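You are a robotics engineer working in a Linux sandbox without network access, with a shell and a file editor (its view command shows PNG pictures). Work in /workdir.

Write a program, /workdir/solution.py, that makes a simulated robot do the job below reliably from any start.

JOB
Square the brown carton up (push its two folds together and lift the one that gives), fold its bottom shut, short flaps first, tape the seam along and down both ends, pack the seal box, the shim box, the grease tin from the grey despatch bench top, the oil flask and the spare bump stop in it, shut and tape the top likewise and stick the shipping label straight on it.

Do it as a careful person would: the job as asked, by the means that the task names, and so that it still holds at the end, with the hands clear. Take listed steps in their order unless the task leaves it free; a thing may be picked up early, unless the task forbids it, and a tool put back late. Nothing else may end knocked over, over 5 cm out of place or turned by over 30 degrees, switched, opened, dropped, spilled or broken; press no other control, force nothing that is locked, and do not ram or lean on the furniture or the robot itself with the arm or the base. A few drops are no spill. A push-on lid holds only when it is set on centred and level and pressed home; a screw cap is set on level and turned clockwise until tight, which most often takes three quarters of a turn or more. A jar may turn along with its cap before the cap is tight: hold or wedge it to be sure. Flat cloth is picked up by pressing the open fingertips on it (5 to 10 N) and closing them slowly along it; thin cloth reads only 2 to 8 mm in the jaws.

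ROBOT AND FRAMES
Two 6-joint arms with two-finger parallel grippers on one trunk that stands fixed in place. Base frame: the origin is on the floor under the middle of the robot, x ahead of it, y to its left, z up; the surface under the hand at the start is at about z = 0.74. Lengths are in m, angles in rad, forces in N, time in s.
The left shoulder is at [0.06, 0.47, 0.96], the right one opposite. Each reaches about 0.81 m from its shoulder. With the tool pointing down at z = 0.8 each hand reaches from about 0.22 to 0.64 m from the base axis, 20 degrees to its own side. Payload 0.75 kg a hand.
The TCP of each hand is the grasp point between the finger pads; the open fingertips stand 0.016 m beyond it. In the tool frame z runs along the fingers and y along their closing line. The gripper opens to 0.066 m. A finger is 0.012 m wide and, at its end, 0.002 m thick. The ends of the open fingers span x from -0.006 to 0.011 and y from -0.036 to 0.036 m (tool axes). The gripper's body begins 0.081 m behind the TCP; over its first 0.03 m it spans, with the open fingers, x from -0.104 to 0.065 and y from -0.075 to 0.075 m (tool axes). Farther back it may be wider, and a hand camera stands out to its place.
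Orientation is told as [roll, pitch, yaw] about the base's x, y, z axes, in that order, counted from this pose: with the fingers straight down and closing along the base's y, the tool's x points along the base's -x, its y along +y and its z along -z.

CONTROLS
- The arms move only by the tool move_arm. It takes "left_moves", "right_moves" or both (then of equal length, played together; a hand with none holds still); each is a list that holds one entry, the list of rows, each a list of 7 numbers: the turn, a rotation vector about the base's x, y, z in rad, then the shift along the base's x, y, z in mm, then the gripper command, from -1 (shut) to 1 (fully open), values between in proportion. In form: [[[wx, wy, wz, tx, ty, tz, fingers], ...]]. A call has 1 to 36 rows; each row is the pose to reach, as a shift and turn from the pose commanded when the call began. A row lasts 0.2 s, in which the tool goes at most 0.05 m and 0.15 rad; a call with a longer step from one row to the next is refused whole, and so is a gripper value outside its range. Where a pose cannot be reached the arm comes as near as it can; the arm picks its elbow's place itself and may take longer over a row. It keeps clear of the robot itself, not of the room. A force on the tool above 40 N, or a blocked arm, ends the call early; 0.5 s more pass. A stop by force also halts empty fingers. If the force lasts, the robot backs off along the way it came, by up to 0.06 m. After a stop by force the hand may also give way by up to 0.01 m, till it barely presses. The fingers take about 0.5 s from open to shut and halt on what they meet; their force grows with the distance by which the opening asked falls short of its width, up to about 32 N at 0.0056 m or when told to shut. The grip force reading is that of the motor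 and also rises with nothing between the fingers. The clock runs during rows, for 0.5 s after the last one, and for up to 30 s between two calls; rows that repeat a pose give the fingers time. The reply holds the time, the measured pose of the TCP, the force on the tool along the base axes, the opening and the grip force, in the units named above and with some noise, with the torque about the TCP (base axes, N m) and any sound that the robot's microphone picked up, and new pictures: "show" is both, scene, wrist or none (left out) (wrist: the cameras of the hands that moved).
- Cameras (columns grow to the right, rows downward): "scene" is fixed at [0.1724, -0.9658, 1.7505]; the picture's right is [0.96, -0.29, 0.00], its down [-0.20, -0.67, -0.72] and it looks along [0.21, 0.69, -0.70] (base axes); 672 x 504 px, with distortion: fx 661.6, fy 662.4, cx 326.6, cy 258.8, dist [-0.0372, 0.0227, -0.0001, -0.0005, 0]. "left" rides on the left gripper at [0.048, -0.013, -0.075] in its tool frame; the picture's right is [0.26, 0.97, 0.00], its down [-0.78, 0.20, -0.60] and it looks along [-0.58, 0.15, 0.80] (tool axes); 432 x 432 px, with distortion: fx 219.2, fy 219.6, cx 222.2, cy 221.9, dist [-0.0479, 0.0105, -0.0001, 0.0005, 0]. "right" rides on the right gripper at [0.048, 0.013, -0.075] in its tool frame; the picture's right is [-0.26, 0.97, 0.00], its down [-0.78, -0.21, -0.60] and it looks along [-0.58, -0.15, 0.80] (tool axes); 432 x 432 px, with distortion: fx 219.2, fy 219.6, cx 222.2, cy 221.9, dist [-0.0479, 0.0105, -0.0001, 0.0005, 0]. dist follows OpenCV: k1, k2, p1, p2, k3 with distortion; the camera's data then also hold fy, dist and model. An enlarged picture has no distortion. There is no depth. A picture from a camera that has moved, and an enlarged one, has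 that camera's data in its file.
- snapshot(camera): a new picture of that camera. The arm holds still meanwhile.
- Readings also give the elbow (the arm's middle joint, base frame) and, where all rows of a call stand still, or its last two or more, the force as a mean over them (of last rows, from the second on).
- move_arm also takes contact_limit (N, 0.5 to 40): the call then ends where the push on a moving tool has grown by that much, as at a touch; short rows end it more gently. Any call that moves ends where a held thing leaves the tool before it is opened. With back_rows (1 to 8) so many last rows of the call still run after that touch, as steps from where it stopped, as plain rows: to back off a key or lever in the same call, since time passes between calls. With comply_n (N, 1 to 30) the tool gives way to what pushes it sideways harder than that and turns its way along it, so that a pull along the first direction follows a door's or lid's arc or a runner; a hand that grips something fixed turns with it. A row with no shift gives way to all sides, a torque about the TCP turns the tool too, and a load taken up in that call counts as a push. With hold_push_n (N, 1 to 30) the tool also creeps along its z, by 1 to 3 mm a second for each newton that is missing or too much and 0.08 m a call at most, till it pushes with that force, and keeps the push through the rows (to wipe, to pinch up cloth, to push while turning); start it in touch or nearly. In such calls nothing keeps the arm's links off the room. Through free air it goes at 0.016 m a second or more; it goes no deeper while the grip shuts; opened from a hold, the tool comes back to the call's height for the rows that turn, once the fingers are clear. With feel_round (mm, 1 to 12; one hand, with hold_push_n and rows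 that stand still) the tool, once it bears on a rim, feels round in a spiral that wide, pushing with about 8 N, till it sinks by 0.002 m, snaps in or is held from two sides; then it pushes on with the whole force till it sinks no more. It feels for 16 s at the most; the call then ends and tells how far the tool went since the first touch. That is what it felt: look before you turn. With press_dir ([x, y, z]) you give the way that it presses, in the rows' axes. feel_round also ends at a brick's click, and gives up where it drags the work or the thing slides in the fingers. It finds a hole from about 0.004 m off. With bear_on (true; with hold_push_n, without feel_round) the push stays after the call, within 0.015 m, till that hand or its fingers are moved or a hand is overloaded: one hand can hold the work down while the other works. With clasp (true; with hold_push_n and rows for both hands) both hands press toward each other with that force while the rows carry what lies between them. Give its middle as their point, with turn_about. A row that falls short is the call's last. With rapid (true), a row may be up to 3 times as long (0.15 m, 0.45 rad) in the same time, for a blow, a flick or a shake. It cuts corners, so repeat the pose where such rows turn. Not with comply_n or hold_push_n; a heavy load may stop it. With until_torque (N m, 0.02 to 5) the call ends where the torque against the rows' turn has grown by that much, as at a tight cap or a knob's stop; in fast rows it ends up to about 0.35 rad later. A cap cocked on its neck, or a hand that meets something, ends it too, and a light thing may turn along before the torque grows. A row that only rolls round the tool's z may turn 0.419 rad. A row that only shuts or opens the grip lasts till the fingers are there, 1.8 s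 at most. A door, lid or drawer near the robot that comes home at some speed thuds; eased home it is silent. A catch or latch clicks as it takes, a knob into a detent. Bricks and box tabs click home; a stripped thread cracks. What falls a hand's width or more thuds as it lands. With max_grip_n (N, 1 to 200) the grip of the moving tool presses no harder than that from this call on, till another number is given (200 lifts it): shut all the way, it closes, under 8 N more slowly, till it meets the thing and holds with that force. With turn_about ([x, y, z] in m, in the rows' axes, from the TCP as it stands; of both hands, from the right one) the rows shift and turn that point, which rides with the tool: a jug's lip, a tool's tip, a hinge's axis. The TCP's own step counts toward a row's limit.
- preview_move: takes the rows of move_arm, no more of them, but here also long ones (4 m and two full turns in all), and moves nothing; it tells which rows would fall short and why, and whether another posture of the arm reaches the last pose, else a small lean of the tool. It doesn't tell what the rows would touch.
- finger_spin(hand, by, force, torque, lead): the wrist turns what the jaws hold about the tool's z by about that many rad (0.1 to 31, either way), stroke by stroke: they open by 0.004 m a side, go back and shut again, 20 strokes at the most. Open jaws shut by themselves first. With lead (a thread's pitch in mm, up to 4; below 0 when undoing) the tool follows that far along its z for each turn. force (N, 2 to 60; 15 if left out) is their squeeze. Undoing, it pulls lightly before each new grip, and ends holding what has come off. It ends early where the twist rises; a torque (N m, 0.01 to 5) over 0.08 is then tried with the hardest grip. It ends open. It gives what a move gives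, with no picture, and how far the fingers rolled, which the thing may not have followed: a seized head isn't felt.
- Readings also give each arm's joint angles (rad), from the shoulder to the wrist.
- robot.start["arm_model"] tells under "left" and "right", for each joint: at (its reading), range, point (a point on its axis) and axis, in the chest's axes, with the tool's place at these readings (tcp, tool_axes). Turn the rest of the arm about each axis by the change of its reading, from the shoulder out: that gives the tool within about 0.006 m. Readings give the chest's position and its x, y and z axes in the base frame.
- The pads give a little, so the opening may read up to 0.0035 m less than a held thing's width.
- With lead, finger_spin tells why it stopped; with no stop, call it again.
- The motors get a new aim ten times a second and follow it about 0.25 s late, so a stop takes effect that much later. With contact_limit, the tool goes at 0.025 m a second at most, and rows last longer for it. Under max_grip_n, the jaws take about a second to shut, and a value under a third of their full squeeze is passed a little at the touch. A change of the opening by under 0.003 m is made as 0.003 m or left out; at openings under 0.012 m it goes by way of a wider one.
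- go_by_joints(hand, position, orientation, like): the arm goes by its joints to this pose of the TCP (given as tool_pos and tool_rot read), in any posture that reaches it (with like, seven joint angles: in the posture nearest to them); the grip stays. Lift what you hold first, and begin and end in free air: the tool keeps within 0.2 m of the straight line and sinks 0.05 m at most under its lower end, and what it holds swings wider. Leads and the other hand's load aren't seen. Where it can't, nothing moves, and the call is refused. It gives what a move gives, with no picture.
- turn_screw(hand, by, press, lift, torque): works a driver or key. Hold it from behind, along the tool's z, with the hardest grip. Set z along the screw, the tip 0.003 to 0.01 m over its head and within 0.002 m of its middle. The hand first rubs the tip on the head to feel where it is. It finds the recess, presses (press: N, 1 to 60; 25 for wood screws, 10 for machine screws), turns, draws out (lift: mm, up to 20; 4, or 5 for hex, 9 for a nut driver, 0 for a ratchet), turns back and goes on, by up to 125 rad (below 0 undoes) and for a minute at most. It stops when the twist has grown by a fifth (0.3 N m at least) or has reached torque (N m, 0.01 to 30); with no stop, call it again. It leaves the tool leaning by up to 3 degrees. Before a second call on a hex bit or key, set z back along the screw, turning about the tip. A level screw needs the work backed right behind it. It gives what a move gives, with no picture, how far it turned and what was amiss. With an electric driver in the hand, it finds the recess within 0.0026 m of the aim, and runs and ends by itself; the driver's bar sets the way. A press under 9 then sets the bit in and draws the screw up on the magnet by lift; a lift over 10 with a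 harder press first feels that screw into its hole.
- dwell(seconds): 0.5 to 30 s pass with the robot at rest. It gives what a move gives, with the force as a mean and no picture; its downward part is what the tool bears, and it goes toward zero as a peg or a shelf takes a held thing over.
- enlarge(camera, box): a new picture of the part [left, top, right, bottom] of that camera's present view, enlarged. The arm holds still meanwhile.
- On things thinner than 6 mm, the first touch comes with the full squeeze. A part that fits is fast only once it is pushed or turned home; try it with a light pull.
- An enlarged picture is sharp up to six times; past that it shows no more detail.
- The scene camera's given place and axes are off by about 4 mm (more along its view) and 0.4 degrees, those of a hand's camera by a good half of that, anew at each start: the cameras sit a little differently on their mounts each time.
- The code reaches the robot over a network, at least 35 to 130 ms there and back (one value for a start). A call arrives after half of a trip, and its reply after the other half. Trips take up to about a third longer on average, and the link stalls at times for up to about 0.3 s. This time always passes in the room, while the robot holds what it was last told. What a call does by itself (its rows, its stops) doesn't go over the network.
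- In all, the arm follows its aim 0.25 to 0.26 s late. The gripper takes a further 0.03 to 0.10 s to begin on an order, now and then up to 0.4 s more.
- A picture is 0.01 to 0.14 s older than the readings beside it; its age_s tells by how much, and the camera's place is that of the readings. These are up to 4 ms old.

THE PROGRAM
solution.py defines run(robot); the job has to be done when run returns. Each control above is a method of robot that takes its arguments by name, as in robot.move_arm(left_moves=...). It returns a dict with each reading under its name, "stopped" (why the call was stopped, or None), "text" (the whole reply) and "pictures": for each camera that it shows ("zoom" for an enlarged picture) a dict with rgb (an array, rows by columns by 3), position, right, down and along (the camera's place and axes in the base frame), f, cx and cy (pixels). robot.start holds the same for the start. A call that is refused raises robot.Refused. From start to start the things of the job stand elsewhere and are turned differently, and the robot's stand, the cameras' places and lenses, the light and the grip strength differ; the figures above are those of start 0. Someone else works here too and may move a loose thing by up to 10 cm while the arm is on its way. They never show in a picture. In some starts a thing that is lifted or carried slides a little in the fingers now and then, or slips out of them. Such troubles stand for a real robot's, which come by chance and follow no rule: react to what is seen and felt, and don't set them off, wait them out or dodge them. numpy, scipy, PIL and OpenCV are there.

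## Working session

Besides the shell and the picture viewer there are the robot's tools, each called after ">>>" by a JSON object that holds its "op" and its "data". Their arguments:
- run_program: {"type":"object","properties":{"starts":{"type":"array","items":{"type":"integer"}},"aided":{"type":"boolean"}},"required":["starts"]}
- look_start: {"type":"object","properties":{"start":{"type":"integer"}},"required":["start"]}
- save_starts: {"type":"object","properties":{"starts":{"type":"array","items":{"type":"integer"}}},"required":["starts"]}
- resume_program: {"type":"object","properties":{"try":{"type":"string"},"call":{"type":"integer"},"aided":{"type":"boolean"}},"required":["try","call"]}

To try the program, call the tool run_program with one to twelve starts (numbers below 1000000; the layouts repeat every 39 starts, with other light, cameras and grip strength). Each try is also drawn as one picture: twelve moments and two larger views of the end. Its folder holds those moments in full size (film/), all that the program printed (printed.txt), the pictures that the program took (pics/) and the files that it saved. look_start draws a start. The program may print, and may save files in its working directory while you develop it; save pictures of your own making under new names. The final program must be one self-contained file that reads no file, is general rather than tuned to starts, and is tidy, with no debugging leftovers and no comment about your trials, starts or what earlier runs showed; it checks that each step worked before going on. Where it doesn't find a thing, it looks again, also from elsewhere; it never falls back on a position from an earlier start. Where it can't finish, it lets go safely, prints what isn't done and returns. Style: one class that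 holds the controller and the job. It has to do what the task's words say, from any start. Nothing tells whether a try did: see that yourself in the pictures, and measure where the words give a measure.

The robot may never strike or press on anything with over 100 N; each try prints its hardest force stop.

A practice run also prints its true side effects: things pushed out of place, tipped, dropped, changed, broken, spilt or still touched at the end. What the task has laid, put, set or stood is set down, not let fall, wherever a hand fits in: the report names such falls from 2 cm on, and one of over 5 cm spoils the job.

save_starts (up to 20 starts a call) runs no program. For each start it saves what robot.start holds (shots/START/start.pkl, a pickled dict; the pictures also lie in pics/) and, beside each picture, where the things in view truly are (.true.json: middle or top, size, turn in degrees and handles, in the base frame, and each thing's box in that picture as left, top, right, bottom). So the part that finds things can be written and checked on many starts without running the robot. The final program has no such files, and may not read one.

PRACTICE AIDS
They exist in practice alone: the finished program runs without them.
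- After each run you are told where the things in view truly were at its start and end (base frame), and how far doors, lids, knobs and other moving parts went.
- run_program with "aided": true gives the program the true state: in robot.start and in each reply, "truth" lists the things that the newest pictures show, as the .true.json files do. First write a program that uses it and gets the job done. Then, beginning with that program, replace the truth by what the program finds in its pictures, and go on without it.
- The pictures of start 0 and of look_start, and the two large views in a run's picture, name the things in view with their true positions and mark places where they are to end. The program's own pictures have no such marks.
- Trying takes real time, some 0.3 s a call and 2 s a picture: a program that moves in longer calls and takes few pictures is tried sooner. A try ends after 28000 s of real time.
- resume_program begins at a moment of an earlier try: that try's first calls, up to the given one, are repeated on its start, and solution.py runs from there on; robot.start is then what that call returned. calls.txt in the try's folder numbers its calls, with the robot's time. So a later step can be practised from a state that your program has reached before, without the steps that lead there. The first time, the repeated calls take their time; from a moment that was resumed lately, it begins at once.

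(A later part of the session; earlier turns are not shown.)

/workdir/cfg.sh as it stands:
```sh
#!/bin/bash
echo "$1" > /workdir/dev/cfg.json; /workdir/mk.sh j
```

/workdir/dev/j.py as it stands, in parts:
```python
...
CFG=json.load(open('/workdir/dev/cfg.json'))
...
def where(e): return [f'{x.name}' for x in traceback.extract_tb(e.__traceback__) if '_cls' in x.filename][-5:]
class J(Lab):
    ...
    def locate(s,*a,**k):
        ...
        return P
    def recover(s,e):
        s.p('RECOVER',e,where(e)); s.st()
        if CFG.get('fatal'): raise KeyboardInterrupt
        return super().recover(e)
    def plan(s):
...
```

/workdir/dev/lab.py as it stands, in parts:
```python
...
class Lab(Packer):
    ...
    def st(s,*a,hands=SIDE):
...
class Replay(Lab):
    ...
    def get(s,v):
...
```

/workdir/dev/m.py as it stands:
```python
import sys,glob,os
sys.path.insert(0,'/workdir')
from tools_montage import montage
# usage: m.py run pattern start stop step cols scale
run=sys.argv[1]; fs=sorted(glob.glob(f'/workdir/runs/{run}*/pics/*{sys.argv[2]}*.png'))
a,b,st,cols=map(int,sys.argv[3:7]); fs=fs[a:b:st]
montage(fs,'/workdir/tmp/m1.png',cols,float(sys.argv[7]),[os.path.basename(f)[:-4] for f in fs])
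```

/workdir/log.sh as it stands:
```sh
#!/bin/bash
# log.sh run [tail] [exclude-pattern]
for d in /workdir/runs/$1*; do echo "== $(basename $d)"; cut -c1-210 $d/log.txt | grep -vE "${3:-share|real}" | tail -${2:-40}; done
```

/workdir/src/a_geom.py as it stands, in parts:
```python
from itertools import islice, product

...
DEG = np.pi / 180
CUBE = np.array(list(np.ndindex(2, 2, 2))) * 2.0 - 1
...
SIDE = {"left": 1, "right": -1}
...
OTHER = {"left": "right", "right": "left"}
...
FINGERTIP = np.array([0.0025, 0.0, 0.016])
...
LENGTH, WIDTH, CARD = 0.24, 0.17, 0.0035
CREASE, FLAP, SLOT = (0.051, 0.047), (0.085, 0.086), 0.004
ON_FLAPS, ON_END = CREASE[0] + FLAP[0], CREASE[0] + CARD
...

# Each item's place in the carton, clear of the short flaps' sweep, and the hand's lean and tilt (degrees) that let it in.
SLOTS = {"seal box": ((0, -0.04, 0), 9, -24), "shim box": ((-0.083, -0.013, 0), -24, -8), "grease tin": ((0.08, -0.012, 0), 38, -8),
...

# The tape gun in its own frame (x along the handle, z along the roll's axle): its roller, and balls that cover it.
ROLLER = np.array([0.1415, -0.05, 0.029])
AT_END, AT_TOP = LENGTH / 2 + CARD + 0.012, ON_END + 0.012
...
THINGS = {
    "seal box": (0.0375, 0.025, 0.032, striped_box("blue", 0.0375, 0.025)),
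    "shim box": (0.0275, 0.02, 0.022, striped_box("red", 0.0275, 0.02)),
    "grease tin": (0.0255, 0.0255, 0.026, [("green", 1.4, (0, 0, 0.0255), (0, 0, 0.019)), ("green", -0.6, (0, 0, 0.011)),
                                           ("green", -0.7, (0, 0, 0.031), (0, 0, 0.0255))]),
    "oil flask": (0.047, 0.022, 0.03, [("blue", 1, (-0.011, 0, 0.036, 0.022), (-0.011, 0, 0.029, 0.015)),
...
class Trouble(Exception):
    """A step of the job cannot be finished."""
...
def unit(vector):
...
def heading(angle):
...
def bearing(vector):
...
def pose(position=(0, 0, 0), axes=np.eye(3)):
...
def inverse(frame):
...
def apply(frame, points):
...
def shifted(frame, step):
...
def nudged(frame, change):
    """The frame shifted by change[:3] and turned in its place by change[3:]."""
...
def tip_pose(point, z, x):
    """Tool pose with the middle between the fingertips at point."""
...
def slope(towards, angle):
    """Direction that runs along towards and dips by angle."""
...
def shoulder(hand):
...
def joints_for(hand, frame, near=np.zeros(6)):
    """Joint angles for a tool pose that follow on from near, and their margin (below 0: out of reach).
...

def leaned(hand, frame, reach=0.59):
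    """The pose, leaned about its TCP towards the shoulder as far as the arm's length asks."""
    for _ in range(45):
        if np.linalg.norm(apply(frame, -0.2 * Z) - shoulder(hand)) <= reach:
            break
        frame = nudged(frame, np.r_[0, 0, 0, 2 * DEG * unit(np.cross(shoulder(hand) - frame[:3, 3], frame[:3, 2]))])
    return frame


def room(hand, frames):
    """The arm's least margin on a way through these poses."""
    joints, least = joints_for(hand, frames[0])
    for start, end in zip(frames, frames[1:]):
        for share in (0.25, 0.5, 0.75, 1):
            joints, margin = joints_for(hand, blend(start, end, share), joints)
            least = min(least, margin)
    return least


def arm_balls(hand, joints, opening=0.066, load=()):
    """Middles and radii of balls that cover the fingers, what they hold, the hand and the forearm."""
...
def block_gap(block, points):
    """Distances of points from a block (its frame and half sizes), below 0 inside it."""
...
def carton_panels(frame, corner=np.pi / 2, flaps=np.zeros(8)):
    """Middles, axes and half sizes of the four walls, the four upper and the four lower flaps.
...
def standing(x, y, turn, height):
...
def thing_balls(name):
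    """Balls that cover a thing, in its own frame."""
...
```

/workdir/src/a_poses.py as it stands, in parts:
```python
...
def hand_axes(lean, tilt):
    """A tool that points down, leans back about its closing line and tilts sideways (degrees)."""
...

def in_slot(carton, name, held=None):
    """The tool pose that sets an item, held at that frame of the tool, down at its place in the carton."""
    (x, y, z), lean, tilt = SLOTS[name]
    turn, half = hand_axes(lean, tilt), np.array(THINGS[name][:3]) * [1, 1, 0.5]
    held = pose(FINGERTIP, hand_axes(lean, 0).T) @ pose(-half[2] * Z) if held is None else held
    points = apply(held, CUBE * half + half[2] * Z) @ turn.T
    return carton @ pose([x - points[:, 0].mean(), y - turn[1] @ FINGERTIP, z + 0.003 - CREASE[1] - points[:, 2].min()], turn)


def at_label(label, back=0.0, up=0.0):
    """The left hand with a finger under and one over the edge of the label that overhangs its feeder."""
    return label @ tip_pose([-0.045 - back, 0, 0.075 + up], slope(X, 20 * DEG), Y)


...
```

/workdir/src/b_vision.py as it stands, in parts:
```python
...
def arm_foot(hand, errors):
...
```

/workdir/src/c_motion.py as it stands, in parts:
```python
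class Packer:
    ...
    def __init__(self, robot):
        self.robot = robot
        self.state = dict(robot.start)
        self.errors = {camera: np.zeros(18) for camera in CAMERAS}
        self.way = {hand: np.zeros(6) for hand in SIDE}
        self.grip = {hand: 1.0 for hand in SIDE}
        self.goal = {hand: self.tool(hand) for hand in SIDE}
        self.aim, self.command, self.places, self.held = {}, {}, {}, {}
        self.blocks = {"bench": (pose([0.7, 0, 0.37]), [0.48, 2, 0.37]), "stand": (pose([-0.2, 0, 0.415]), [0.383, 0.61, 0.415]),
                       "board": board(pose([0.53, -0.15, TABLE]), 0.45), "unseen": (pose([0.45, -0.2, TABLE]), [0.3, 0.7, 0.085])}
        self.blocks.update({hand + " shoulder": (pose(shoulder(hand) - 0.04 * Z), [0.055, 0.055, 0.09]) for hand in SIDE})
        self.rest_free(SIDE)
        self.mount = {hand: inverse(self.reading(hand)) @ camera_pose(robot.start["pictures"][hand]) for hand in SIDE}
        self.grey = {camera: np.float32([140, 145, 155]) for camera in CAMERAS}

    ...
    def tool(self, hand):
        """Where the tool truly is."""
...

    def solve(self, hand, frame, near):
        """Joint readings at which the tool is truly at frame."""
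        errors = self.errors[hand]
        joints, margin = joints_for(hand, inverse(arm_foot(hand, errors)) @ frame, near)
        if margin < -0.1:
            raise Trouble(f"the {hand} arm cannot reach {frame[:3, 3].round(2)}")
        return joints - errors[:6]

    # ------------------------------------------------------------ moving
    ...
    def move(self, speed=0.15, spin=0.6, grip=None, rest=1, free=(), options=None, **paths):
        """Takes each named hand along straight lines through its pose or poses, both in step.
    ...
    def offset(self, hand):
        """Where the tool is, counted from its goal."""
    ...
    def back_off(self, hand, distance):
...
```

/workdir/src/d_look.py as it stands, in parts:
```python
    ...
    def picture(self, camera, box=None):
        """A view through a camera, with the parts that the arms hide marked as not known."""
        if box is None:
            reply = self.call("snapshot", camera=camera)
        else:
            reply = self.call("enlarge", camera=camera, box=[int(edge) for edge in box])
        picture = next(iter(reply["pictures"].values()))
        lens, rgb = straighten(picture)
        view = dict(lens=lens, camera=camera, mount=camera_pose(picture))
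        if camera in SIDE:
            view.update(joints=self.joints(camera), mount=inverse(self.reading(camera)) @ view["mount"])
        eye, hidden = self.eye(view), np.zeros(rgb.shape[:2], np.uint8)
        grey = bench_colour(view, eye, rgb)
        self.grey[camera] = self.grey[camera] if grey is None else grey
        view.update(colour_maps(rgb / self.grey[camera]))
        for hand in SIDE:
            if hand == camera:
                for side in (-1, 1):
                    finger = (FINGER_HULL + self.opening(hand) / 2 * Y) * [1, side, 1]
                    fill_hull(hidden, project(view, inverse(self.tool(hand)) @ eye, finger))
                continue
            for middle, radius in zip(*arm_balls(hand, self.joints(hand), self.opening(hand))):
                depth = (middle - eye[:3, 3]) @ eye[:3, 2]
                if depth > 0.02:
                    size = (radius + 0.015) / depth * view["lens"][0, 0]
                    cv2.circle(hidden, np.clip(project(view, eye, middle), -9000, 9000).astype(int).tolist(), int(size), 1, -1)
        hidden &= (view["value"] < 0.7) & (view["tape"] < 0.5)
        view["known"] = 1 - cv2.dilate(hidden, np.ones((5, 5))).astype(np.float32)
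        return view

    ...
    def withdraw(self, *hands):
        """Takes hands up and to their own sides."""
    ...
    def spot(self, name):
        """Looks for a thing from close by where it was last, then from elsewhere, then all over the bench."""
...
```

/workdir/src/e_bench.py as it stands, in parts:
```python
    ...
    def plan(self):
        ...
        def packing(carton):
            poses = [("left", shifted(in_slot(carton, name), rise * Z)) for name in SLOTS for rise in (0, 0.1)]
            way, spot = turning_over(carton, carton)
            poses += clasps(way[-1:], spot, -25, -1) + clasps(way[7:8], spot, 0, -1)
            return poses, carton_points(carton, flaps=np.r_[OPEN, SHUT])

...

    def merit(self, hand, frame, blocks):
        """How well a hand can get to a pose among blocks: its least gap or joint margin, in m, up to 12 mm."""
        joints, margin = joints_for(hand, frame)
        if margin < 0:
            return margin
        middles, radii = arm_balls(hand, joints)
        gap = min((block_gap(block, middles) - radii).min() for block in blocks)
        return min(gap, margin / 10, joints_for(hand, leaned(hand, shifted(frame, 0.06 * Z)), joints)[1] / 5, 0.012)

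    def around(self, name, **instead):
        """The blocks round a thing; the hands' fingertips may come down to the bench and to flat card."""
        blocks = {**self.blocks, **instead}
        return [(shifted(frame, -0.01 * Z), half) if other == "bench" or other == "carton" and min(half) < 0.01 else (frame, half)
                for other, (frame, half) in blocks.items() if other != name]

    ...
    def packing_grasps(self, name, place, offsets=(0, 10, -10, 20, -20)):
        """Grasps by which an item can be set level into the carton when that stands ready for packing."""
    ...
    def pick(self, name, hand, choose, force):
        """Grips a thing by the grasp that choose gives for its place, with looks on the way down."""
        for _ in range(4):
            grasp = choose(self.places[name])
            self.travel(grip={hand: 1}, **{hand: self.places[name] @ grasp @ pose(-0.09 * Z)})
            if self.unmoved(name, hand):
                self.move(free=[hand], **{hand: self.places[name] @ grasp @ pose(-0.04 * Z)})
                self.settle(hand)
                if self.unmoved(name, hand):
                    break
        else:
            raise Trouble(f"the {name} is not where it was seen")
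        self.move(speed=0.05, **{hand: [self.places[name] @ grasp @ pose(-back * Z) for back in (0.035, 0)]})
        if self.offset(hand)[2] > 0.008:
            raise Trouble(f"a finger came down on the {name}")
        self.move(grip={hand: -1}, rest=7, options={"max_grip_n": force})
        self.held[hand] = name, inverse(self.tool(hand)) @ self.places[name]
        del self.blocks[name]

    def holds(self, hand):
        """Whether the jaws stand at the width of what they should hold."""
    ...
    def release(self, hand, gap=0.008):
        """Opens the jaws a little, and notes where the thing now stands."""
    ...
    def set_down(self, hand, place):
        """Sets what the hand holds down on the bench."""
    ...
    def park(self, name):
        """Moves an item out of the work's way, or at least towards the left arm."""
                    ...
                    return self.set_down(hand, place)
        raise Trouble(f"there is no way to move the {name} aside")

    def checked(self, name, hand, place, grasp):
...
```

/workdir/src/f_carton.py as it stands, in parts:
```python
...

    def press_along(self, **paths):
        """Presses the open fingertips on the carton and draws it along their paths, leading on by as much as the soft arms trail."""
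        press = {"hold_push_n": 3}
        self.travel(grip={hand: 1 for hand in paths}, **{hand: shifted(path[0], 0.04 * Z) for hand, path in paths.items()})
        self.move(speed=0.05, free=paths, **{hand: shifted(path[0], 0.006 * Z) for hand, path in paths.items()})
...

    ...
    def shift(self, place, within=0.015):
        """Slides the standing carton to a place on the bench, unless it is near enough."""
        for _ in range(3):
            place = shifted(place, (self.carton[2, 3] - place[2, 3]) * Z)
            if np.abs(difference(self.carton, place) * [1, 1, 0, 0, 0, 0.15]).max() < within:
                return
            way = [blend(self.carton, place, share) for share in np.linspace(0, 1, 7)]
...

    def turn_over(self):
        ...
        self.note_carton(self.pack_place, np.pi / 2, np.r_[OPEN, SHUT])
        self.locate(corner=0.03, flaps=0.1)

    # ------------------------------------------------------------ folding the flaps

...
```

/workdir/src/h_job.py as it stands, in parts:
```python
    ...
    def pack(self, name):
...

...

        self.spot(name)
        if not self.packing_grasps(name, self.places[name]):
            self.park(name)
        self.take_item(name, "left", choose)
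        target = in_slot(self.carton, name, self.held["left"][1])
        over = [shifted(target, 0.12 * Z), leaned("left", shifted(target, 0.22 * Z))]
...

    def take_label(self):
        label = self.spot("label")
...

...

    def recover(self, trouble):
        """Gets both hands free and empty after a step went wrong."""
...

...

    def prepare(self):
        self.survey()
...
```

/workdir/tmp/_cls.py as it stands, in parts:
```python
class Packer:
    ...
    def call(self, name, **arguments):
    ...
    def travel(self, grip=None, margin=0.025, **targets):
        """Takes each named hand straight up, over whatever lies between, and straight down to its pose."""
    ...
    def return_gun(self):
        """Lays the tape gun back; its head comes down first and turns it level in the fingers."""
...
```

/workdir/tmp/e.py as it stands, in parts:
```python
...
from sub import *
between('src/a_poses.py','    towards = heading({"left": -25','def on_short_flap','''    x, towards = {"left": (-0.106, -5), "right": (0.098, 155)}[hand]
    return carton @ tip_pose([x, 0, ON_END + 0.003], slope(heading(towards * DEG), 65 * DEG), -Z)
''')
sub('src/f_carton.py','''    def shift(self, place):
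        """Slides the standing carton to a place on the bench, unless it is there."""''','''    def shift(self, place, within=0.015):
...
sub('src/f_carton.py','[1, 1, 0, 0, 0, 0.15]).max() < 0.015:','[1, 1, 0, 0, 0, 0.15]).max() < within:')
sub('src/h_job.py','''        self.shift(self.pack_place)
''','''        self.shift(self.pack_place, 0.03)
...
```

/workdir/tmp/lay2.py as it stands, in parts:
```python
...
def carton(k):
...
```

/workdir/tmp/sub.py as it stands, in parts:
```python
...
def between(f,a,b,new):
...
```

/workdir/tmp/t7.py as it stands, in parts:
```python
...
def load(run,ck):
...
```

>>> {"op": "resume_program", "data": {"try": "072_start0", "call": 334, "aided": true}}

```text
start 0: the program ran to its end; ended at 613 s after 9 calls; force stops 0; side effects: none; picture: runs/073_start0/film.png
truly, at the start (base frame, m): brown carton middle [0.384, -0.157, 0.742], turned -57.0 degrees; seal box middle [0.587, 0.26, 0.756], turned -176.0 degrees; brown carton inside top [0.346, -0.181, 0.828], turned -57.0 degrees; shim box middle [0.296, 0.164, 0.751], turned -44.0 degrees; grease tin middle [0.374, 0.075, 0.753], turned -70.0 degrees; oil flask middle [0.383, 0.272, 0.755], turned -150.0 degrees; spare bump stop middle [0.506, 0.104, 0.76], turned -136.0 degrees; shipping label middle [0.638, 0.106, 0.815], turned -61.0 degrees; brown carton left wall middle [0.365, -0.128, 0.749], turned to 2.0 degrees (shut 90.0, open 0.0); brown carton left bottom flap middle [0.289, -0.176, 0.749], turned to 0.0 degrees (shut 90.0, open 0.0); brown carton front bottom flap middle [0.305, -0.208, 0.742], turned to 0.0 degrees (shut 90.0, open 0.0); brown carton left top flap middle [0.44, -0.079, 0.749], turned to 0.0 degrees (shut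 90.0, open 0.0); brown carton front top flap middle [0.463, -0.107, 0.742], turned to 0.0 degrees (shut 90.0, open 0.0); brown carton back wall middle [0.475, -0.3, 0.752], turned to 178.0 degrees (shut 90.0, open 0.0); brown carton back bottom flap middle [0.396, -0.351, 0.752], turned to 0.0 degrees (shut 90.0, open 0.0); brown carton back top flap middle [0.554, -0.25, 0.752], turned to 0.0 degrees (shut 90.0, open 0.0)
truly, at the end (base frame, m): brown carton middle [0.431, -0.015, 0.792], turned -86.0 degrees; seal box middle [0.557, 0.311, 0.756], turned -171.0 degrees; brown carton inside top [0.344, -0.021, 0.748], turned -86.0 degrees; shim box middle [0.469, 0.244, 0.751], turned -28.0 degrees; grease tin middle [0.263, 0.217, 0.753], turned 166.0 degrees; oil flask middle [0.414, 0.345, 0.755], turned 158.0 degrees; spare bump stop middle [0.529, 0.364, 0.76], turned -122.0 degrees; shipping label middle [0.638, 0.106, 0.815], turned -61.0 degrees; label feeder middle [0.661, 0.119, 0.777], turned -61.0 degrees; brown carton left top flap middle [0.336, 0.096, 0.882], turned to 1.3 degrees (shut 90.0, open 0.0); brown carton right top flap middle [0.353, -0.146, 0.882], turned to -0.0 degrees (shut 90.0, open 0.0); brown carton back top flap middle [0.262, -0.033, 0.886], turned to 4.9 degrees (shut 90.0, open 0.0); brown carton left wall middle [0.336, 0.097, 0.792], turned to 87.7 degrees (shut 90.0, open 0.0); brown carton front top flap middle [0.432, -0.015, 0.886], turned to -1.2 degrees (shut 90.0, open 0.0); brown carton left bottom flap middle [0.341, 0.054, 0.746], turned to 90.0 degrees (shut 90.0, open 0.0); brown carton right wall middle [0.353, -0.146, 0.792], turned to 87.7 degrees (shut 90.0, open 0.0)
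truly, parts that move: brown carton left wall turns from 90 (shut) to 0 (open) degrees: 2 at the start, 2 to 87.7 on the way, 87.7 at the end; brown carton left bottom flap turns from 90 (shut) to 0 (open) degrees: 0 at the start, 0 to 90 on the way, 90 at the end; brown carton front bottom flap turns from 90 (shut) to 0 (open) degrees: 0 at the start, 0 to 90.1 on the way, 90.1 at the end; brown carton left top flap turns from 90 (shut) to 0 (open) degrees: 0 at the start, 0 to 1.3 on the way, 1.3 at the end; brown carton front top flap turns from 90 (shut) to 0 (open) degrees: 0 at the start, -1.2 to 0 on the way, -1.2 at the end; brown carton back wall turns from 90 (shut) to 0 (open) degrees: 178 at the start, 92.3 to 178 on the way, 92.3 at the end; brown carton back bottom flap turns from 90 (shut) to 0 (open) degrees: 0 at the start, 0 to 90.3 on the way, 90.3 at the end; brown carton back top flap turns from 90 (shut) to 0 (open) degrees: 0 at the start, 0 to 4.9 on the way, 4.9 at the end
```

```bash
cd /workdir; ./log.sh 073 150 'share|real|tips|film' | sed -E 's/ R \[.*//' 
```

```text
== 073_start0
[321 606] start L [0.564 0.315 0.93 ] e[ 298.  191. -107.] F[-16   5  -3] o0.0659
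[321 606] [0.284, 0.822, 0.0, 0.707, 0.012, 1.806, -0.058]
[322 606] [0.5603, 0.3218, 0.9368] [0.284, 0.822, 0.0, 0.707, 0.012, 1.806, -0.058] [-16.1, 5.1, -3.0] 0.041
[322 606] find seal box [0.579 0.302] -172 err [22. -9.] -1 
[323 606] [0.5603, 0.3218, 0.9368] [0.284, 0.822, 0.0, 0.707, 0.012, 1.806, -0.058] [-16.1, 5.1, -3.0] 0.019
[323 606] find seal box [0.567 0.307] -172 err [10. -4.] -1 
[324 606] [0.5603, 0.3218, 0.9368] [0.284, 0.822, 0.0, 0.707, 0.012, 1.806, -0.058] [-16.1, 5.1, -3.0] 0.044
[324 606] find seal box [0.564 0.307] -172 err [ 7. -4.] -1 
[325 606] [0.5603, 0.3218, 0.9368] [0.284, 0.822, 0.0, 0.707, 0.012, 1.806, -0.058] [-16.1, 5.1, -3.0] 0.045
[325 606] find seal box [0.564 0.308] -172 err [ 7. -3.] -1 
[327 609] [0.5613, 0.3214, 0.9381] [0.284, 0.824, 0.0, 0.7, 0.012, 1.806, -0.058] [-15.1, 4.0, -3.1] 0.021
[327 609] find seal box [0.564 0.307] -172 err [ 7. -4.] -1 
[329 611] [0.5614, 0.3214, 0.9381] [0.284, 0.824, 0.0, 0.698, 0.012, 1.806, -0.058] [-12.6, 3.7, -2.0] 0.031
[329 611] find seal box [0.564 0.307] -172 err [ 7. -4.] -1 
```

```bash
cd /workdir; python3 - <<'E'
import sys; sys.path.insert(0,'/workdir/dev')
from lab import *
d=pickle.load(open('/workdir/runs/073_start0/views.pkl','rb'))
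np.set_printoptions(precision=4)
for v in d['views']:
    p=v['picture']; print(v['n'],v['state']['time_s'],p['position'],p['along'],p.get('age_s'),[k for k in p if k not in('rgb','position','along','right','down')])
E
tail -12 runs/073_start0/calls.txt
```

```text
322 606.4 [0.5264 0.3228 1.0204] [ 0.4332 -0.014  -0.9012] 0.041 ['f', 'cx', 'cy', 'fy', 'dist', 'model', 'age_s']
323 606.4 [0.5264 0.3229 1.0202] [ 0.4327 -0.0139 -0.9015] 0.019 ['f', 'cx', 'cy', 'fy', 'dist', 'model', 'age_s']
324 606.4 [0.527  0.3225 1.0215] [ 0.4378 -0.0152 -0.8989] 0.044 ['f', 'cx', 'cy', 'fy', 'dist', 'model', 'age_s']
325 606.4 [0.527  0.3225 1.0215] [ 0.4379 -0.0153 -0.8989] 0.045 ['f', 'cx', 'cy', 'fy', 'dist', 'model', 'age_s']
327 609.2 [0.5271 0.3225 1.0215] [ 0.4383 -0.0155 -0.8987] 0.021 ['f', 'cx', 'cy', 'fy', 'dist', 'model', 'age_s']
329 611.1 [0.5273 0.3225 1.0215] [ 0.4387 -0.0157 -0.8985] 0.031 ['f', 'cx', 'cy', 'fy', 'dist', 'model', 'age_s']
332 603.0 s move_arm
333 605.2 s move_arm
334 606.4 s move_arm
335 606.5 s snapshot
336 606.8 s snapshot
337 607.1 s snapshot
338 607.4 s snapshot
339 609.2 s dwell
340 609.3 s snapshot
341 611.1 s dwell
342 611.2 s snapshot
343 613.0 s dwell
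```

```bash
cd /workdir; cat > tmp/e1.py <<'E'
import sys; sys.path.insert(0,'tmp'); from sub import *
sub('src/d_look.py','''        if box is None:
            reply = self.call("snapshot", camera=camera)
        else:
            reply = self.call("enlarge", camera=camera, box=[int(edge) for edge in box])
''','''        if camera in SIDE:
            self.call("dwell", seconds=0.5)
        if box is None:
            reply = self.call("snapshot", camera=camera)
        else:
            reply = self.call("enlarge", camera=camera, box=[int(edge) for edge in box])
''')
between('src/a_geom.py','def leaned(','def room(','''def leaned(hand, frame):
    """The pose, leaned about its TCP towards the shoulder as far as the arm's length asks."""
    for _ in range(45):
        if np.linalg.norm(apply(frame, -0.2 * Z) - shoulder(hand)) <= 0.585 and joints_for(hand, frame)[0][1] < 1.17:
            break
        frame = nudged(frame, np.r_[0, 0, 0, 2 * DEG * unit(np.cross(shoulder(hand) - frame[:3, 3], frame[:3, 2]))])
    return frame


''')
sub('src/e_bench.py','self.travel(grip={hand: 1}, **{hand: self.places[name] @ grasp @ pose(-0.09 * Z)})','self.travel(grip={hand: 1}, **{hand: leaned(hand, self.places[name] @ grasp @ pose(-0.09 * Z))})')
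sub('src/e_bench.py','''        return min(gap, margin / 10, joints_for(hand, leaned(hand, shifted(frame, 0.06 * Z)), joints)[1] / 5, 0.012)''',
'''        over = min(joints_for(hand, way, joints)[1] for way in (frame @ pose(-0.04 * Z), leaned(hand, shifted(frame, 0.06 * Z))))
        return min(gap, margin / 10, over / 5, 0.012)''')
sub('src/e_bench.py','''        raise Trouble(f"there is no way to move the {name} aside")
''','''        self.draw_out(name)

    def draw_out(self, name):
        """Draws an item that is hemmed in or too far off a little way over the bench, by a fingertip on its top."""
        place, balls = self.places[name], np.array(thing_balls(name))
        others = [block for other, block in self.blocks.items() if other not in (name, "bench")]

        def worth(step):
            middles = apply(place, balls[:, :3]) + np.array([0.2, 0.5, 1])[:, None, None] * step
            gaps = np.min([block_gap(block, middles) - balls[:, 3] for block in others], axis=(0, 2))
            inside = min(middles[-1, :, 0].min() - self.near_edge, self.left_edge - middles[-1, :, 1].max()) - 0.035
            return np.minimum(gaps, 0.03).sum() + 10 * min(inside, 0) - 0.2 * np.linalg.norm(middles[-1].mean(axis=0) - shoulder("left"))

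        step = max((0.05 * heading(angle) for angle in np.arange(0, 360, 15) * DEG), key=worth)
        top = apply(place, (THINGS[name][2] + 0.001) * Z)
        for hand, dip, aside in product(SIDE, (80, 65, 50), (0, 0.6, -0.6)):
            touch = tip_pose(top, slope(heading(bearing(top - shoulder(hand)) + aside), dip * DEG), -Z)
            if min(self.merit(hand, frame, self.around(name)) for frame in (touch, shifted(touch, step))) > 0:
                self.withdraw(OTHER[hand])
                self.press_along(grip=-1, **{hand: [touch, shifted(touch, step)]})
                self.places[name] = shifted(place, step)
                self.spot(name)
                return
        raise Trouble(f"there is no way to move the {name} aside")
''')
sub('src/f_carton.py','def press_along(self, **paths):','def press_along(self, grip=1, **paths):')
sub('src/f_carton.py','Presses the open fingertips on the carton and draws it','Presses the fingertips on a thing and draws it')
sub('src/f_carton.py','self.travel(grip={hand: 1 for hand in paths}, **{hand: shifted(path[0], 0.04 * Z)','self.travel(grip={hand: grip for hand in paths}, **{hand: shifted(path[0], 0.04 * Z)')
sub('src/h_job.py','''        if not self.packing_grasps(name, self.places[name]):
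            self.park(name)
''','''        for _ in range(3):
            if not self.packing_grasps(name, self.places[name]):
                self.park(name)
''')
E
python3 tmp/e1.py; ./cfg.sh '{"resume":["071_start0","turn"],"stop":"spare","film":["pack"],"verbose":["seal","shim","grease","oil","spare"],"r":0.2}'
```

```text
(no output)
```

>>> {"op": "resume_program", "data": {"try": "071_start0", "call": 321, "aided": true}}

```text
start 0: the program ran to its end; ended at 689 s after 69 calls; force stops 1, the hardest at 40 N; side effects: w kit shims was dropped, not set down; shim box was let fall 25 cm into its place; picture: runs/074_start0/film.png
truly, at the start (base frame, m): brown carton middle [0.384, -0.157, 0.742], turned -57.0 degrees; seal box middle [0.587, 0.26, 0.756], turned -176.0 degrees; brown carton inside top [0.346, -0.181, 0.828], turned -57.0 degrees; shim box middle [0.296, 0.164, 0.751], turned -44.0 degrees; grease tin middle [0.374, 0.075, 0.753], turned -70.0 degrees; oil flask middle [0.383, 0.272, 0.755], turned -150.0 degrees; spare bump stop middle [0.506, 0.104, 0.76], turned -136.0 degrees; shipping label middle [0.638, 0.106, 0.815], turned -61.0 degrees; brown carton left wall middle [0.365, -0.128, 0.749], turned to 2.0 degrees (shut 90.0, open 0.0); brown carton left bottom flap middle [0.289, -0.176, 0.749], turned to 0.0 degrees (shut 90.0, open 0.0); brown carton front bottom flap middle [0.305, -0.208, 0.742], turned to 0.0 degrees (shut 90.0, open 0.0); brown carton left top flap middle [0.44, -0.079, 0.749], turned to 0.0 degrees (shut 90.0, open 0.0); brown carton front top flap middle [0.463, -0.107, 0.742], turned to 0.0 degrees (shut 90.0, open 0.0); brown carton back wall middle [0.475, -0.3, 0.752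], turned to 178.0 degrees (shut 90.0, open 0.0); brown carton back bottom flap middle [0.396, -0.351, 0.752], turned to 0.0 degrees (shut 90.0, open 0.0); brown carton back top flap middle [0.554, -0.25, 0.752], turned to 0.0 degrees (shut 90.0, open 0.0)
truly, at the end (base frame, m): brown carton middle [0.436, 0.013, 0.792], turned -82.0 degrees; seal box middle [0.306, -0.012, 0.762], turned -81.0 degrees; brown carton inside top [0.35, 0.002, 0.748], turned -82.0 degrees; shim box middle [0.468, 0.265, 0.751], turned 21.0 degrees; grease tin middle [0.263, 0.217, 0.753], turned 166.0 degrees; oil flask middle [0.414, 0.345, 0.755], turned 158.0 degrees; spare bump stop middle [0.529, 0.364, 0.76], turned -122.0 degrees; shipping label middle [0.638, 0.106, 0.815], turned -61.0 degrees; brown carton left top flap middle [0.334, 0.12, 0.882], turned to -1.4 degrees (shut 90.0, open 0.0); brown carton front top flap middle [0.437, 0.014, 0.886], turned to -1.5 degrees (shut 90.0, open 0.0); brown carton left wall middle [0.334, 0.119, 0.792], turned to 87.7 degrees (shut 90.0, open 0.0); brown carton right top flap middle [0.367, -0.122, 0.882], turned to -0.0 degrees (shut 90.0, open 0.0); label feeder middle [0.661, 0.119, 0.777], turned -61.0 degrees; brown carton back top flap middle [0.268, -0.016, 0.886], turned to 4.6 degrees (shut 90.0, open 0.0); brown carton left bottom flap middle [0.341, 0.077, 0.746], turned to 90.0 degrees (shut 90.0, open 0.0); brown carton front bottom flap middle [0.393, 0.008, 0.742], turned to 90.1 degrees (shut 90.0, open 0.0)
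truly, parts that move: brown carton left wall turns from 90 (shut) to 0 (open) degrees: 2 at the start, 2 to 87.7 on the way, 87.7 at the end; brown carton left bottom flap turns from 90 (shut) to 0 (open) degrees: 0 at the start, 0 to 90 on the way, 90 at the end; brown carton front bottom flap turns from 90 (shut) to 0 (open) degrees: 0 at the start, 0 to 90.1 on the way, 90.1 at the end; brown carton left top flap turns from 90 (shut) to 0 (open) degrees: 0 at the start, -1.4 to 1.3 on the way, -1.4 at the end; brown carton front top flap turns from 90 (shut) to 0 (open) degrees: 0 at the start, -3.4 to 0 on the way, -1.5 at the end; brown carton back wall turns from 90 (shut) to 0 (open) degrees: 178 at the start, 92.3 to 178 on the way, 92.3 at the end; brown carton back bottom flap turns from 90 (shut) to 0 (open) degrees: 0 at the start, 0 to 90.3 on the way, 90.3 at the end; brown carton back top flap turns from 90 (shut) to 0 (open) degrees: 0 at the start, 0 to 16.9 on the way, 4.6 at the end
Trying again: the left arm cannot reach [0.58 0.31 0.81]
Trying again: a move was stopped (stopped in row 10 (left hand): the force on the tool passed its limit at 40 N (the readings are from after the stop); the commanded pose is now the measured one)
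```

```bash
cd /workdir; ./log.sh 074 150 'share|real|tips|film' | sed -E 's/ R \[.*//' 
```

```text
== 074_start0
[324 592] find seal box [0.593 0.255] -176 err [ 6. -5.] 0 
[327 595] find seal box [0.591 0.255] -176 err [ 4. -5.] 0 
[328 596]   pick 0.5840 L [0.585 0.255 0.812] e[0. 1. 0.] F[ 1 -1  4] o0.0659
[330 597] find seal box [0.56  0.305] -172 err [ 3. -6.] -1 
[333 604] find seal box [0.567 0.307] -172 err [10. -4.] -1 
[333 604] RECOVER the left arm cannot reach [0.58 0.31 0.81] ['pack', 'take_item', 'pick', 'move', 'solve']
[333 604] L [0.592 0.309 0.858] e[-0. -1.  1.] F[-15   4   0] o0.0659
[334 606]   recover 0.5996 L [0.594 0.311 0.932] e[-0.  0.  0.] F[ 3 -1 -6] o0.0659
[335 609]   recover 0.6237 L [0.594 0.312 0.934] e[0. 1. 2.] F[ 3  0 -4] o0.0659
[338 614] find seal box [0.564 0.307] -172 err [ 7. -4.] -1 
[341 621] find seal box [0.567 0.308] -172 err [10. -3.] -1 
[342 622]   pick 0.6555 L [0.573 0.308 0.813] e[ 1. -0.  1.] F[-1  1  4] o0.0659
[344 623] find seal box [0.566 0.308] -172 err [ 9. -3.] -1 
[345 625]   pick 0.6713 L [0.567 0.308 0.773] e[ 1. -0.  1.] F[2 0 3] o0.0659
[346 629]   pick 0.6716 L [0.566 0.308 0.772] e[ 0. -0. -0.] F[-2  0  4] o0.0491
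[348 630] find seal box [0.568 0.31 ] -172 err [11. -1.] -1 
[349 632]   take_item 0.6379 L [0.566 0.308 0.844] e[-0. -0.  2.] F[ 1  0 -6] o0.0491
[352 639]   pack 0.2517 L [ 0.318 -0.037  0.913] e[ 1. -2.  3.] F[ 0 -1  2] o0.0491
[354 640]   settle 0.2612 L [ 0.315 -0.032  0.904] e[-2.  3. -6.] F[  8 -10  -2] o0.0491
[355 641]   settle 0.2498 L [ 0.318 -0.038  0.914] e[ 1. -3.  5.] F[ 2 -2  2] o0.0491
[356 644]   pack 0.3495 L [ 0.316 -0.032  0.8  ] e[-1.  2. -5.] F[ 2 -2  2] o0.0491
[358 645]   pack 0.3605 L [ 0.317 -0.033  0.787] e[-0.  2. -2.] F[ 2 -1  6] o0.0491
[360 647]   release 0.3618 L [ 0.317 -0.033  0.786] e[-0.  2. -4.] F[ 1 -2  4] o0.0589
[361 650]   pack 0.1854 L [ 0.317 -0.034  1.007] e[-1.  1. -2.] F[ 13 -17   4] o0.0589
[363 652] CK seal 363
[367 656] find shim box [0.475 0.241] -28 err [ 6. -3.] -0 
[370 659] find shim box [0.477 0.24 ] -29 err [ 8. -4.] -1 
[371 660]   pick 0.5645 L [0.491 0.231 0.804] e[ 0. -1. -1.] F[ 3 -2  3] o0.0659
[373 661] find shim box [0.475 0.24 ] -29 err [ 6. -4.] -1 
[374 663]   pick 0.5869 L [0.481 0.237 0.766] e[ 0.  0. -0.] F[ 1 -1  3] o0.0659
[375 667]   pick 0.5885 L [0.48  0.238 0.763] e[-1.  1. -3.] F[ 2 -2  4] o0.0394
[377 668] find shim box [0.475 0.24 ] -29 err [ 5. -5.] -0 
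[378 670]   take_item 0.5489 L [0.481 0.237 0.835] e[ 0.  1. -1.] F[ 3 -1 -6] o0.0394
[382 677]   pack 0.3332 L [0.331 0.05  0.889] e[ -3.   4. -11.] F[  8 -13  -3] o0.0394
[384 678] text left hand out of reach, approached as far as the arm can: row 1 (row 1: joint 5 at its end (1 is at the shoulder); short by 0.011 m and 0.017 rad)
[384 678]   settle 0.3337 L [0.332 0.049 0.888] e[ -3.   4. -12.] F[ 10 -15  -3] o0.0394
[385 679]   settle 0.3247 L [0.332 0.049 0.901] e[-2.  3.  2.] F[ 4 -9 -3] o0.0394
[386 682] text stopped in row 10 (left hand): the force on the tool passed its limit at 40 N (the readings are from after the stop); the commanded pose is now the measured one
[386 682]   pack 0.3628 L [0.349 0.043 0.846] e[14. -3. 51.] F[ 2 -5  2] o0.0394
[387 682] RECOVER a move was stopped (stopped in row 10 (left hand): the force on the tool passed its limit at 40 N (the readings are from after the stop); the commanded pose is now the measured one) ['attempt'
[387 682] L [0.349 0.043 0.846] e[0. 0. 0.] F[ 2 -5  2] o0.0394
[388 684]   recover 0.3158 L [0.355 0.041 0.915] e[ 6. -1. 10.] F[  9 -13  -2] o0.0394
[389 686]   recover 0.3738 L [0.355 0.042 0.916] e[ 6. -1. 11.] F[  8 -12  -3] o0.0394
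[389 686] set_down left shim box [0.475 0.24 ]
[390 689] text heard: thud stopped in row 9 (left hand): the held thing left the tool; the commanded pose is now the measured one
[390 689] TROUBLE a move was stopped (stopped in row 9 (left hand): the held thing left the tool; the commanded pose is now the measured one) ['recover', 'set_down', 'travel', 'swing', 'play']
[390 689] L [0.481 0.242 1.037] e[0. 0. 0.] F[-3  3 -2] o0.0226
```

```bash
cd /workdir; cat > tmp/t22.py <<'E'
import sys; sys.path.insert(0,'/workdir/dev')
from lab import *
def gaps(C,frames,op):
    M,T,H=carton_panels(C,flaps=np.r_[OPEN,SHUT]); out=[]; mg=9
    for F in frames:
        j,m=joints_for('left',F); mg=min(mg,m)
        mid,r=arm_balls('left',j,op)
        out.append([block_gap((pose(M[k],T[k].T),H[k]),mid)-r for k in range(8)])
    return np.array(out),mg
for C in (standing(.35,-.03,-83*DEG,ON_END),):
  for name,pos in (('seal box',(0,-.04,0)),('oil flask',(-.005,.04,0)),('shim box',(.085,.04,0)),('shim box',(.08,0,0)),('shim box',(-.06,0,0)),('shim box',(0,-.036,.03)),('grease tin',(.08,-.04,0)),('grease tin',(.08,0,0)),('spare bump stop',(0,-.036,.03)),('spare bump stop',(0,.036,.028))):
    res=[]
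    for lean in range(-20,52,4):
        for tilt in range(-32,33,4):
            SLOTS[name]=(pos,lean,tilt); F=in_slot(C,name)
            g,m=gaps(C,[shifted(F,z*Z) for z in np.arange(0,.2,.02)],2*THINGS[name][1]+.008)
            k=np.unravel_index(g.argmin(),g.shape)
            res.append((round(min(g.min(),m/10)*1e3,1),lean,tilt,round(m,2),tuple(int(a) for a in k)))
    print(name,pos,sorted(res)[::-1][:3])
E
python3 tmp/t22.py | sed 's/np.float64//g'
```

```text
seal box (0, -0.04, 0) [((7.6), 12, -24, (0.12), (2, 4, 10)), ((7.0), 16, -24, (0.26), (0, 4, 10)), ((6.2), 20, -24, (0.34), (1, 4, 10))]
oil flask (-0.005, 0.04, 0) [((8.2), 4, 24, (0.26), (1, 6, 16)), ((8.0), 8, 24, (0.36), (2, 6, 16)), ((7.6), 12, 24, (0.4), (0, 6, 16))]
shim box (0.085, 0.04, 0) [((0.9), 36, 24, (0.08), (0, 4, 18)), ((-5.6), 36, 20, (0.12), (0, 6, 16)), ((-7.0), 40, 24, (-0.04), (0, 7, 18))]
shim box (0.08, 0, 0) [((3.0), 36, 0, (0.28), (3, 6, 16)), ((-2.3), 32, 0, (0.26), (0, 5, 1)), ((-2.5), 36, 4, (0.26), (0, 0, 10))]
shim box (-0.06, 0, 0) [((3.0), -12, 0, (0.05), (0, 4, 10)), ((2.3), -8, 0, (0.17), (1, 7, 0)), ((-3.4), -16, 4, (-0.02), (0, 4, 10))]
shim box (0, -0.036, 0.03) [((7.5), 24, -24, (0.41), (3, 6, 16)), ((7.4), 28, -24, (0.44), (0, 7, 4)), ((6.6), 20, -24, (0.3), (3, 6, 16))]
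grease tin (0.08, -0.04, 0) [((1.2), 36, -24, (0.22), (1, 4, 10)), ((-2.3), 32, -24, (0.17), (0, 5, 1)), ((-3.0), 36, -28, (0.19), (0, 6, 5))]
grease tin (0.08, 0, 0) [((3.0), 36, 0, (0.28), (0, 2, 16)), ((-2.3), 32, 0, (0.26), (0, 5, 1)), ((-2.5), 36, 4, (0.26), (0, 0, 10))]
spare bump stop (0, -0.036, 0.03) [((8.0), 28, -24, (0.46), (0, 4, 10)), ((7.5), 24, -24, (0.41), (1, 6, 16)), ((6.6), 20, -24, (0.26), (1, 6, 16))]
spare bump stop (0, 0.036, 0.028) [((8.0), 28, 24, (0.14), (0, 6, 16)), ((7.5), 24, 24, (0.25), (0, 4, 10)), ((6.6), 20, 24, (0.37), (0, 4, 10))]
```

```bash
cd /workdir; grep -E "film|tips" runs/074_start0/log.txt | cut -c1-150; python3 dev/m.py 074_start0 zoom 0 20 1 4 0.5
```

```text
[353 639]    film TRUE [ 0.344 -0.025  0.793] -86.0 z [-0. -0. -1.] th88 b[? 90 90 ?] t[-1 -0 5 1]
[353 639]       tips [  11.   34. -105.] [ 151.   98. -303.]
[357 644]    film TRUE [ 0.345 -0.024  0.793] -86.1 z [-0. -0. -1.] th88 b[90 90 90 90] t[-1 ? 5 ?]
[357 644]       tips [ 6. 35.  8.] [ 151.   97. -303.]
[359 645]    film TRUE [ 0.345 -0.024  0.793] -86.1 z [-0. -0. -1.] th88 b[90 90 90 90] t[-1 ? 5 ?]
[359 645]       tips [ 6. 35. 21.] [ 151.   97. -303.]
[362 650]    film TRUE [ 0.345 -0.024  0.793] -86.1 z [-0. -0. -1.] th88 b[? 90 ? 90] t[-1 -0 5 1]
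[362 650]       tips [  11.   34. -200.] [ 151.   97. -304.]
[383 677]    film TRUE [ 0.345 -0.024  0.793] -86.0 z [ 0. -0. -1.] th88 b[90 90 ? 90] t[-1 -0 5 1]
[383 677]       tips [-84.  10. -83.] [ 151.   97. -303.]
[387 682]    film TRUE [ 0.343 -0.019  0.793] -86.3 z [ 0. -0. -1.] th88 b[90 90 ? 90] t[-3 -0 17 -1]
[387 682]       tips [-69.  -8. -39.] [ 157.   94. -304.]
```

View /workdir/tmp/m1.png

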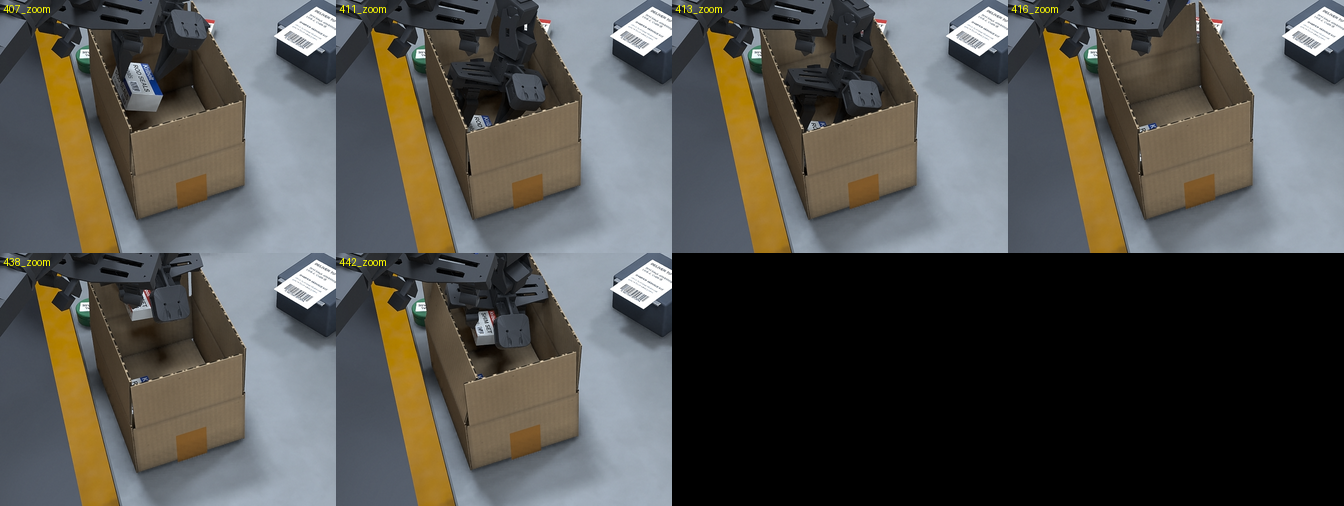

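```bash
cd /workdir; cat > tmp/e1.py <<'E'
import sys; sys.path.insert(0,'tmp'); from sub import *
between('src/a_geom.py',"# Each item's place in the carton","\n# The tape gun in its own frame",'''# Each item's place in the carton, clear of the short flaps' sweep, and the hand's lean (degrees) that lets it in.
SLOTS = {"seal box": ((-0.005, -0.04, 0), 16), "shim box": ((0.08, -0.04, 0), 36), "grease tin": ((-0.005, -0.04, 0.03), 24),
         "oil flask": ((0, 0.04, 0), 10), "spare bump stop": ((0, 0.04, 0.028), 20)}
''')
between('src/a_poses.py','def in_slot(','def at_label(','''def into_slot(carton, name, held=None):
    """The way of the tool down to an item's place in the carton, for an item held at that frame of the tool.

    The hand is tilted and weaves, so that the fingers, the low and the high end of its rail pass the flaps' edges in turn.
    """
    (x, y, z), lean = SLOTS[name]
    turn, half = hand_axes(lean, 24 * np.sign(y)), np.array(THINGS[name][:3]) * [1, 1, 0.5]
    held = pose(FINGERTIP, hand_axes(lean, 0).T) @ pose(-half[2] * Z) if held is None else held
    points = apply(held, CUBE * half + half[2] * Z) @ turn.T
    end = np.array([x - points[:, 0].mean(), y - turn[1] @ FINGERTIP, z + 0.002 - CREASE[1] - points[:, 2].min()])
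    rail = ON_FLAPS + 0.083 * turn[2, 2]
    weave = [(-0.01, ON_FLAPS + 0.06), (-0.01, ON_FLAPS + 0.015), (0.011, rail + 0.058), (0.011, rail + 0.022),
             (-0.011, rail + 0.002), (-0.011, rail - 0.036), (0, end[2] + 0.008), (0, end[2])]
    return [carton @ pose([end[0], end[1] + aside * np.sign(y), max(height, end[2])], turn) for aside, height in weave]


''')
sub('src/e_bench.py','''[("left", shifted(in_slot(carton, name), rise * Z)) for name in SLOTS for rise in (0, 0.1)]''','''[("left", frame) for name in SLOTS for frame in into_slot(carton, name)[3::4]]''')
sub('src/c_motion.py','''    def solve(self, hand, frame, near):
        """Joint readings at which the tool is truly at frame."""
        errors = self.errors[hand]
        joints, margin = joints_for(hand, inverse(arm_foot(hand, errors)) @ frame, near)
        if margin < -0.1:
            raise Trouble(f"the {hand} arm cannot reach {frame[:3, 3].round(2)}")
        return joints - errors[:6]
''','''    def posture(self, hand, frame, near=np.zeros(6)):
        """Joint readings at which the tool is truly at frame, and their margin."""
        errors = self.errors[hand]
        joints, margin = joints_for(hand, inverse(arm_foot(hand, errors)) @ frame, near)
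        return joints - errors[:6], margin

    def solve(self, hand, frame, near):
        joints, margin = self.posture(hand, frame, near)
        if margin < -0.1:
            raise Trouble(f"the {hand} arm cannot reach {frame[:3, 3].round(2)}")
        return joints
''')
between('src/e_bench.py','    def merit(','    def around(','''    def merit(self, hand, frame, blocks):
        """How well a hand can get to a pose among blocks: its least gap or joint margin, in m, up to 12 mm."""
        joints, margin = self.posture(hand, frame)
        if margin < 0.05:
            return -1
        middles, radii = arm_balls(hand, joints_for(hand, frame)[0])
        gap = min((block_gap(block, middles) - radii).min() for block in blocks)
        over = min(self.posture(hand, way, joints)[1] for way in (frame @ pose(-0.04 * Z), leaned(hand, shifted(frame, 0.06 * Z))))
        return min(gap, (margin - 0.05) / 8, over / 5, 0.012) if over > 0 else -1

''')
between('src/h_job.py','        target = in_slot(','    def take_label','''        way = into_slot(self.carton, name, self.held["left"][1])
        over = leaned("left", way[0])
        self.travel(left=over)
        for end in (2, 4, 6):
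            self.move(speed=0.06, left=way[max(end - 2, 1):end])
            if self.offset("left")[2] > 0.013:
                self.move(speed=0.08, free=["left"], left=way[end - 2:0:-1] + [over])
                self.locate(["left"], 0.02, 0.1)
                raise Trouble("the hand came down on a flap")
        self.move(speed=0.025, left=way[6:])
        if not self.holds("left"):
            raise Trouble(f"the {name} slipped out")
        self.release("left")
        self.move(speed=0.08, free=["left"], left=[shifted(way[-1], 0.12 * Z), over])
        self.locate(["left"], 0.02, 0.05)
        if not self.packed(name):
            raise Trouble(f"the {name} is not in the carton")
        del self.blocks[name]

    def packed(self, name):
        return (np.abs(apply(inverse(self.carton), self.places[name][:3, 3])[:2]) < [LENGTH / 2, WIDTH / 2]).all()

''')
sub('src/h_job.py','''        self.spot(name)
        for _ in range(3):''','''        if self.packed(name):
            print(f"The {name} slipped out of the fingers into the carton.")
            return
        self.spot(name)
        for _ in range(3):''')
between('src/h_job.py','    def recover(','    def prepare','''    def recover(self):
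        """Gets both hands free and empty after a step went wrong."""
        for hand in SIDE:
            if hand in self.held and not self.holds(hand):
                self.release(hand, 0.066)
            start = self.goal[hand] if hand in self.held else self.back_off(hand, 0.015)
            self.move(speed=0.06, free=[hand], **{hand: [start, leaned(hand, shifted(start, 0.06 * Z))]})
        for hand, (name, _) in list(self.held.items()):
            if name == "tape gun":
                self.return_gun()
            else:
                self.set_down(hand, self.places[name])

    def attempt(self, step, *arguments, tries=4):
        """Does a step, and begins it anew if it goes wrong."""
        for count in range(1, tries + 1):
            try:
                if self.upset:
                    self.recover()
                    self.upset = False
                return step(*arguments)
            except Trouble as trouble:
                self.note_trouble(trouble)
                if count == tries:
                    raise

    def note_trouble(self, trouble):
        print("Trouble:", trouble)
        self.upset = True

''')
sub('src/c_motion.py','self.aim, self.command, self.places, self.held = {}, {}, {}, {}','self.aim, self.command, self.places, self.held, self.upset = {}, {}, {}, {}, False')
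sub('src/e_bench.py','''                try:
                    self.park(name)
                except Trouble as trouble:
                    self.recover(trouble)
''','''                with suppress(Trouble):
                    self.attempt(self.park, name, tries=1)
''')
sub('src/a_geom.py','from itertools import','from contextlib import suppress\nfrom itertools import')
sub('src/f_carton.py','''        self.locate(corner=0.03, flaps=0.1)
''','''        self.locate(corner=0.03, flaps=0.1)
        self.withdraw("right")
''')
sub('dev/j.py','''    def recover(s,e):
        s.p('RECOVER',e,where(e)); s.st()
        if CFG.get('fatal'): raise KeyboardInterrupt
        return super().recover(e)''','''    upset=False
    def note_trouble(s,e):
        s.p('RECOVER',e,where(e)); s.st(); s.upset=True
        if CFG.get('fatal'): raise KeyboardInterrupt''')
E
python3 tmp/e1.py; ./cfg.sh '{"resume":["071_start0","turn"],"stop":"spare","film":["pack"],"verbose":["seal","shim","grease","oil","spare"],"r":0.2}'
```

```text
(no output)
```

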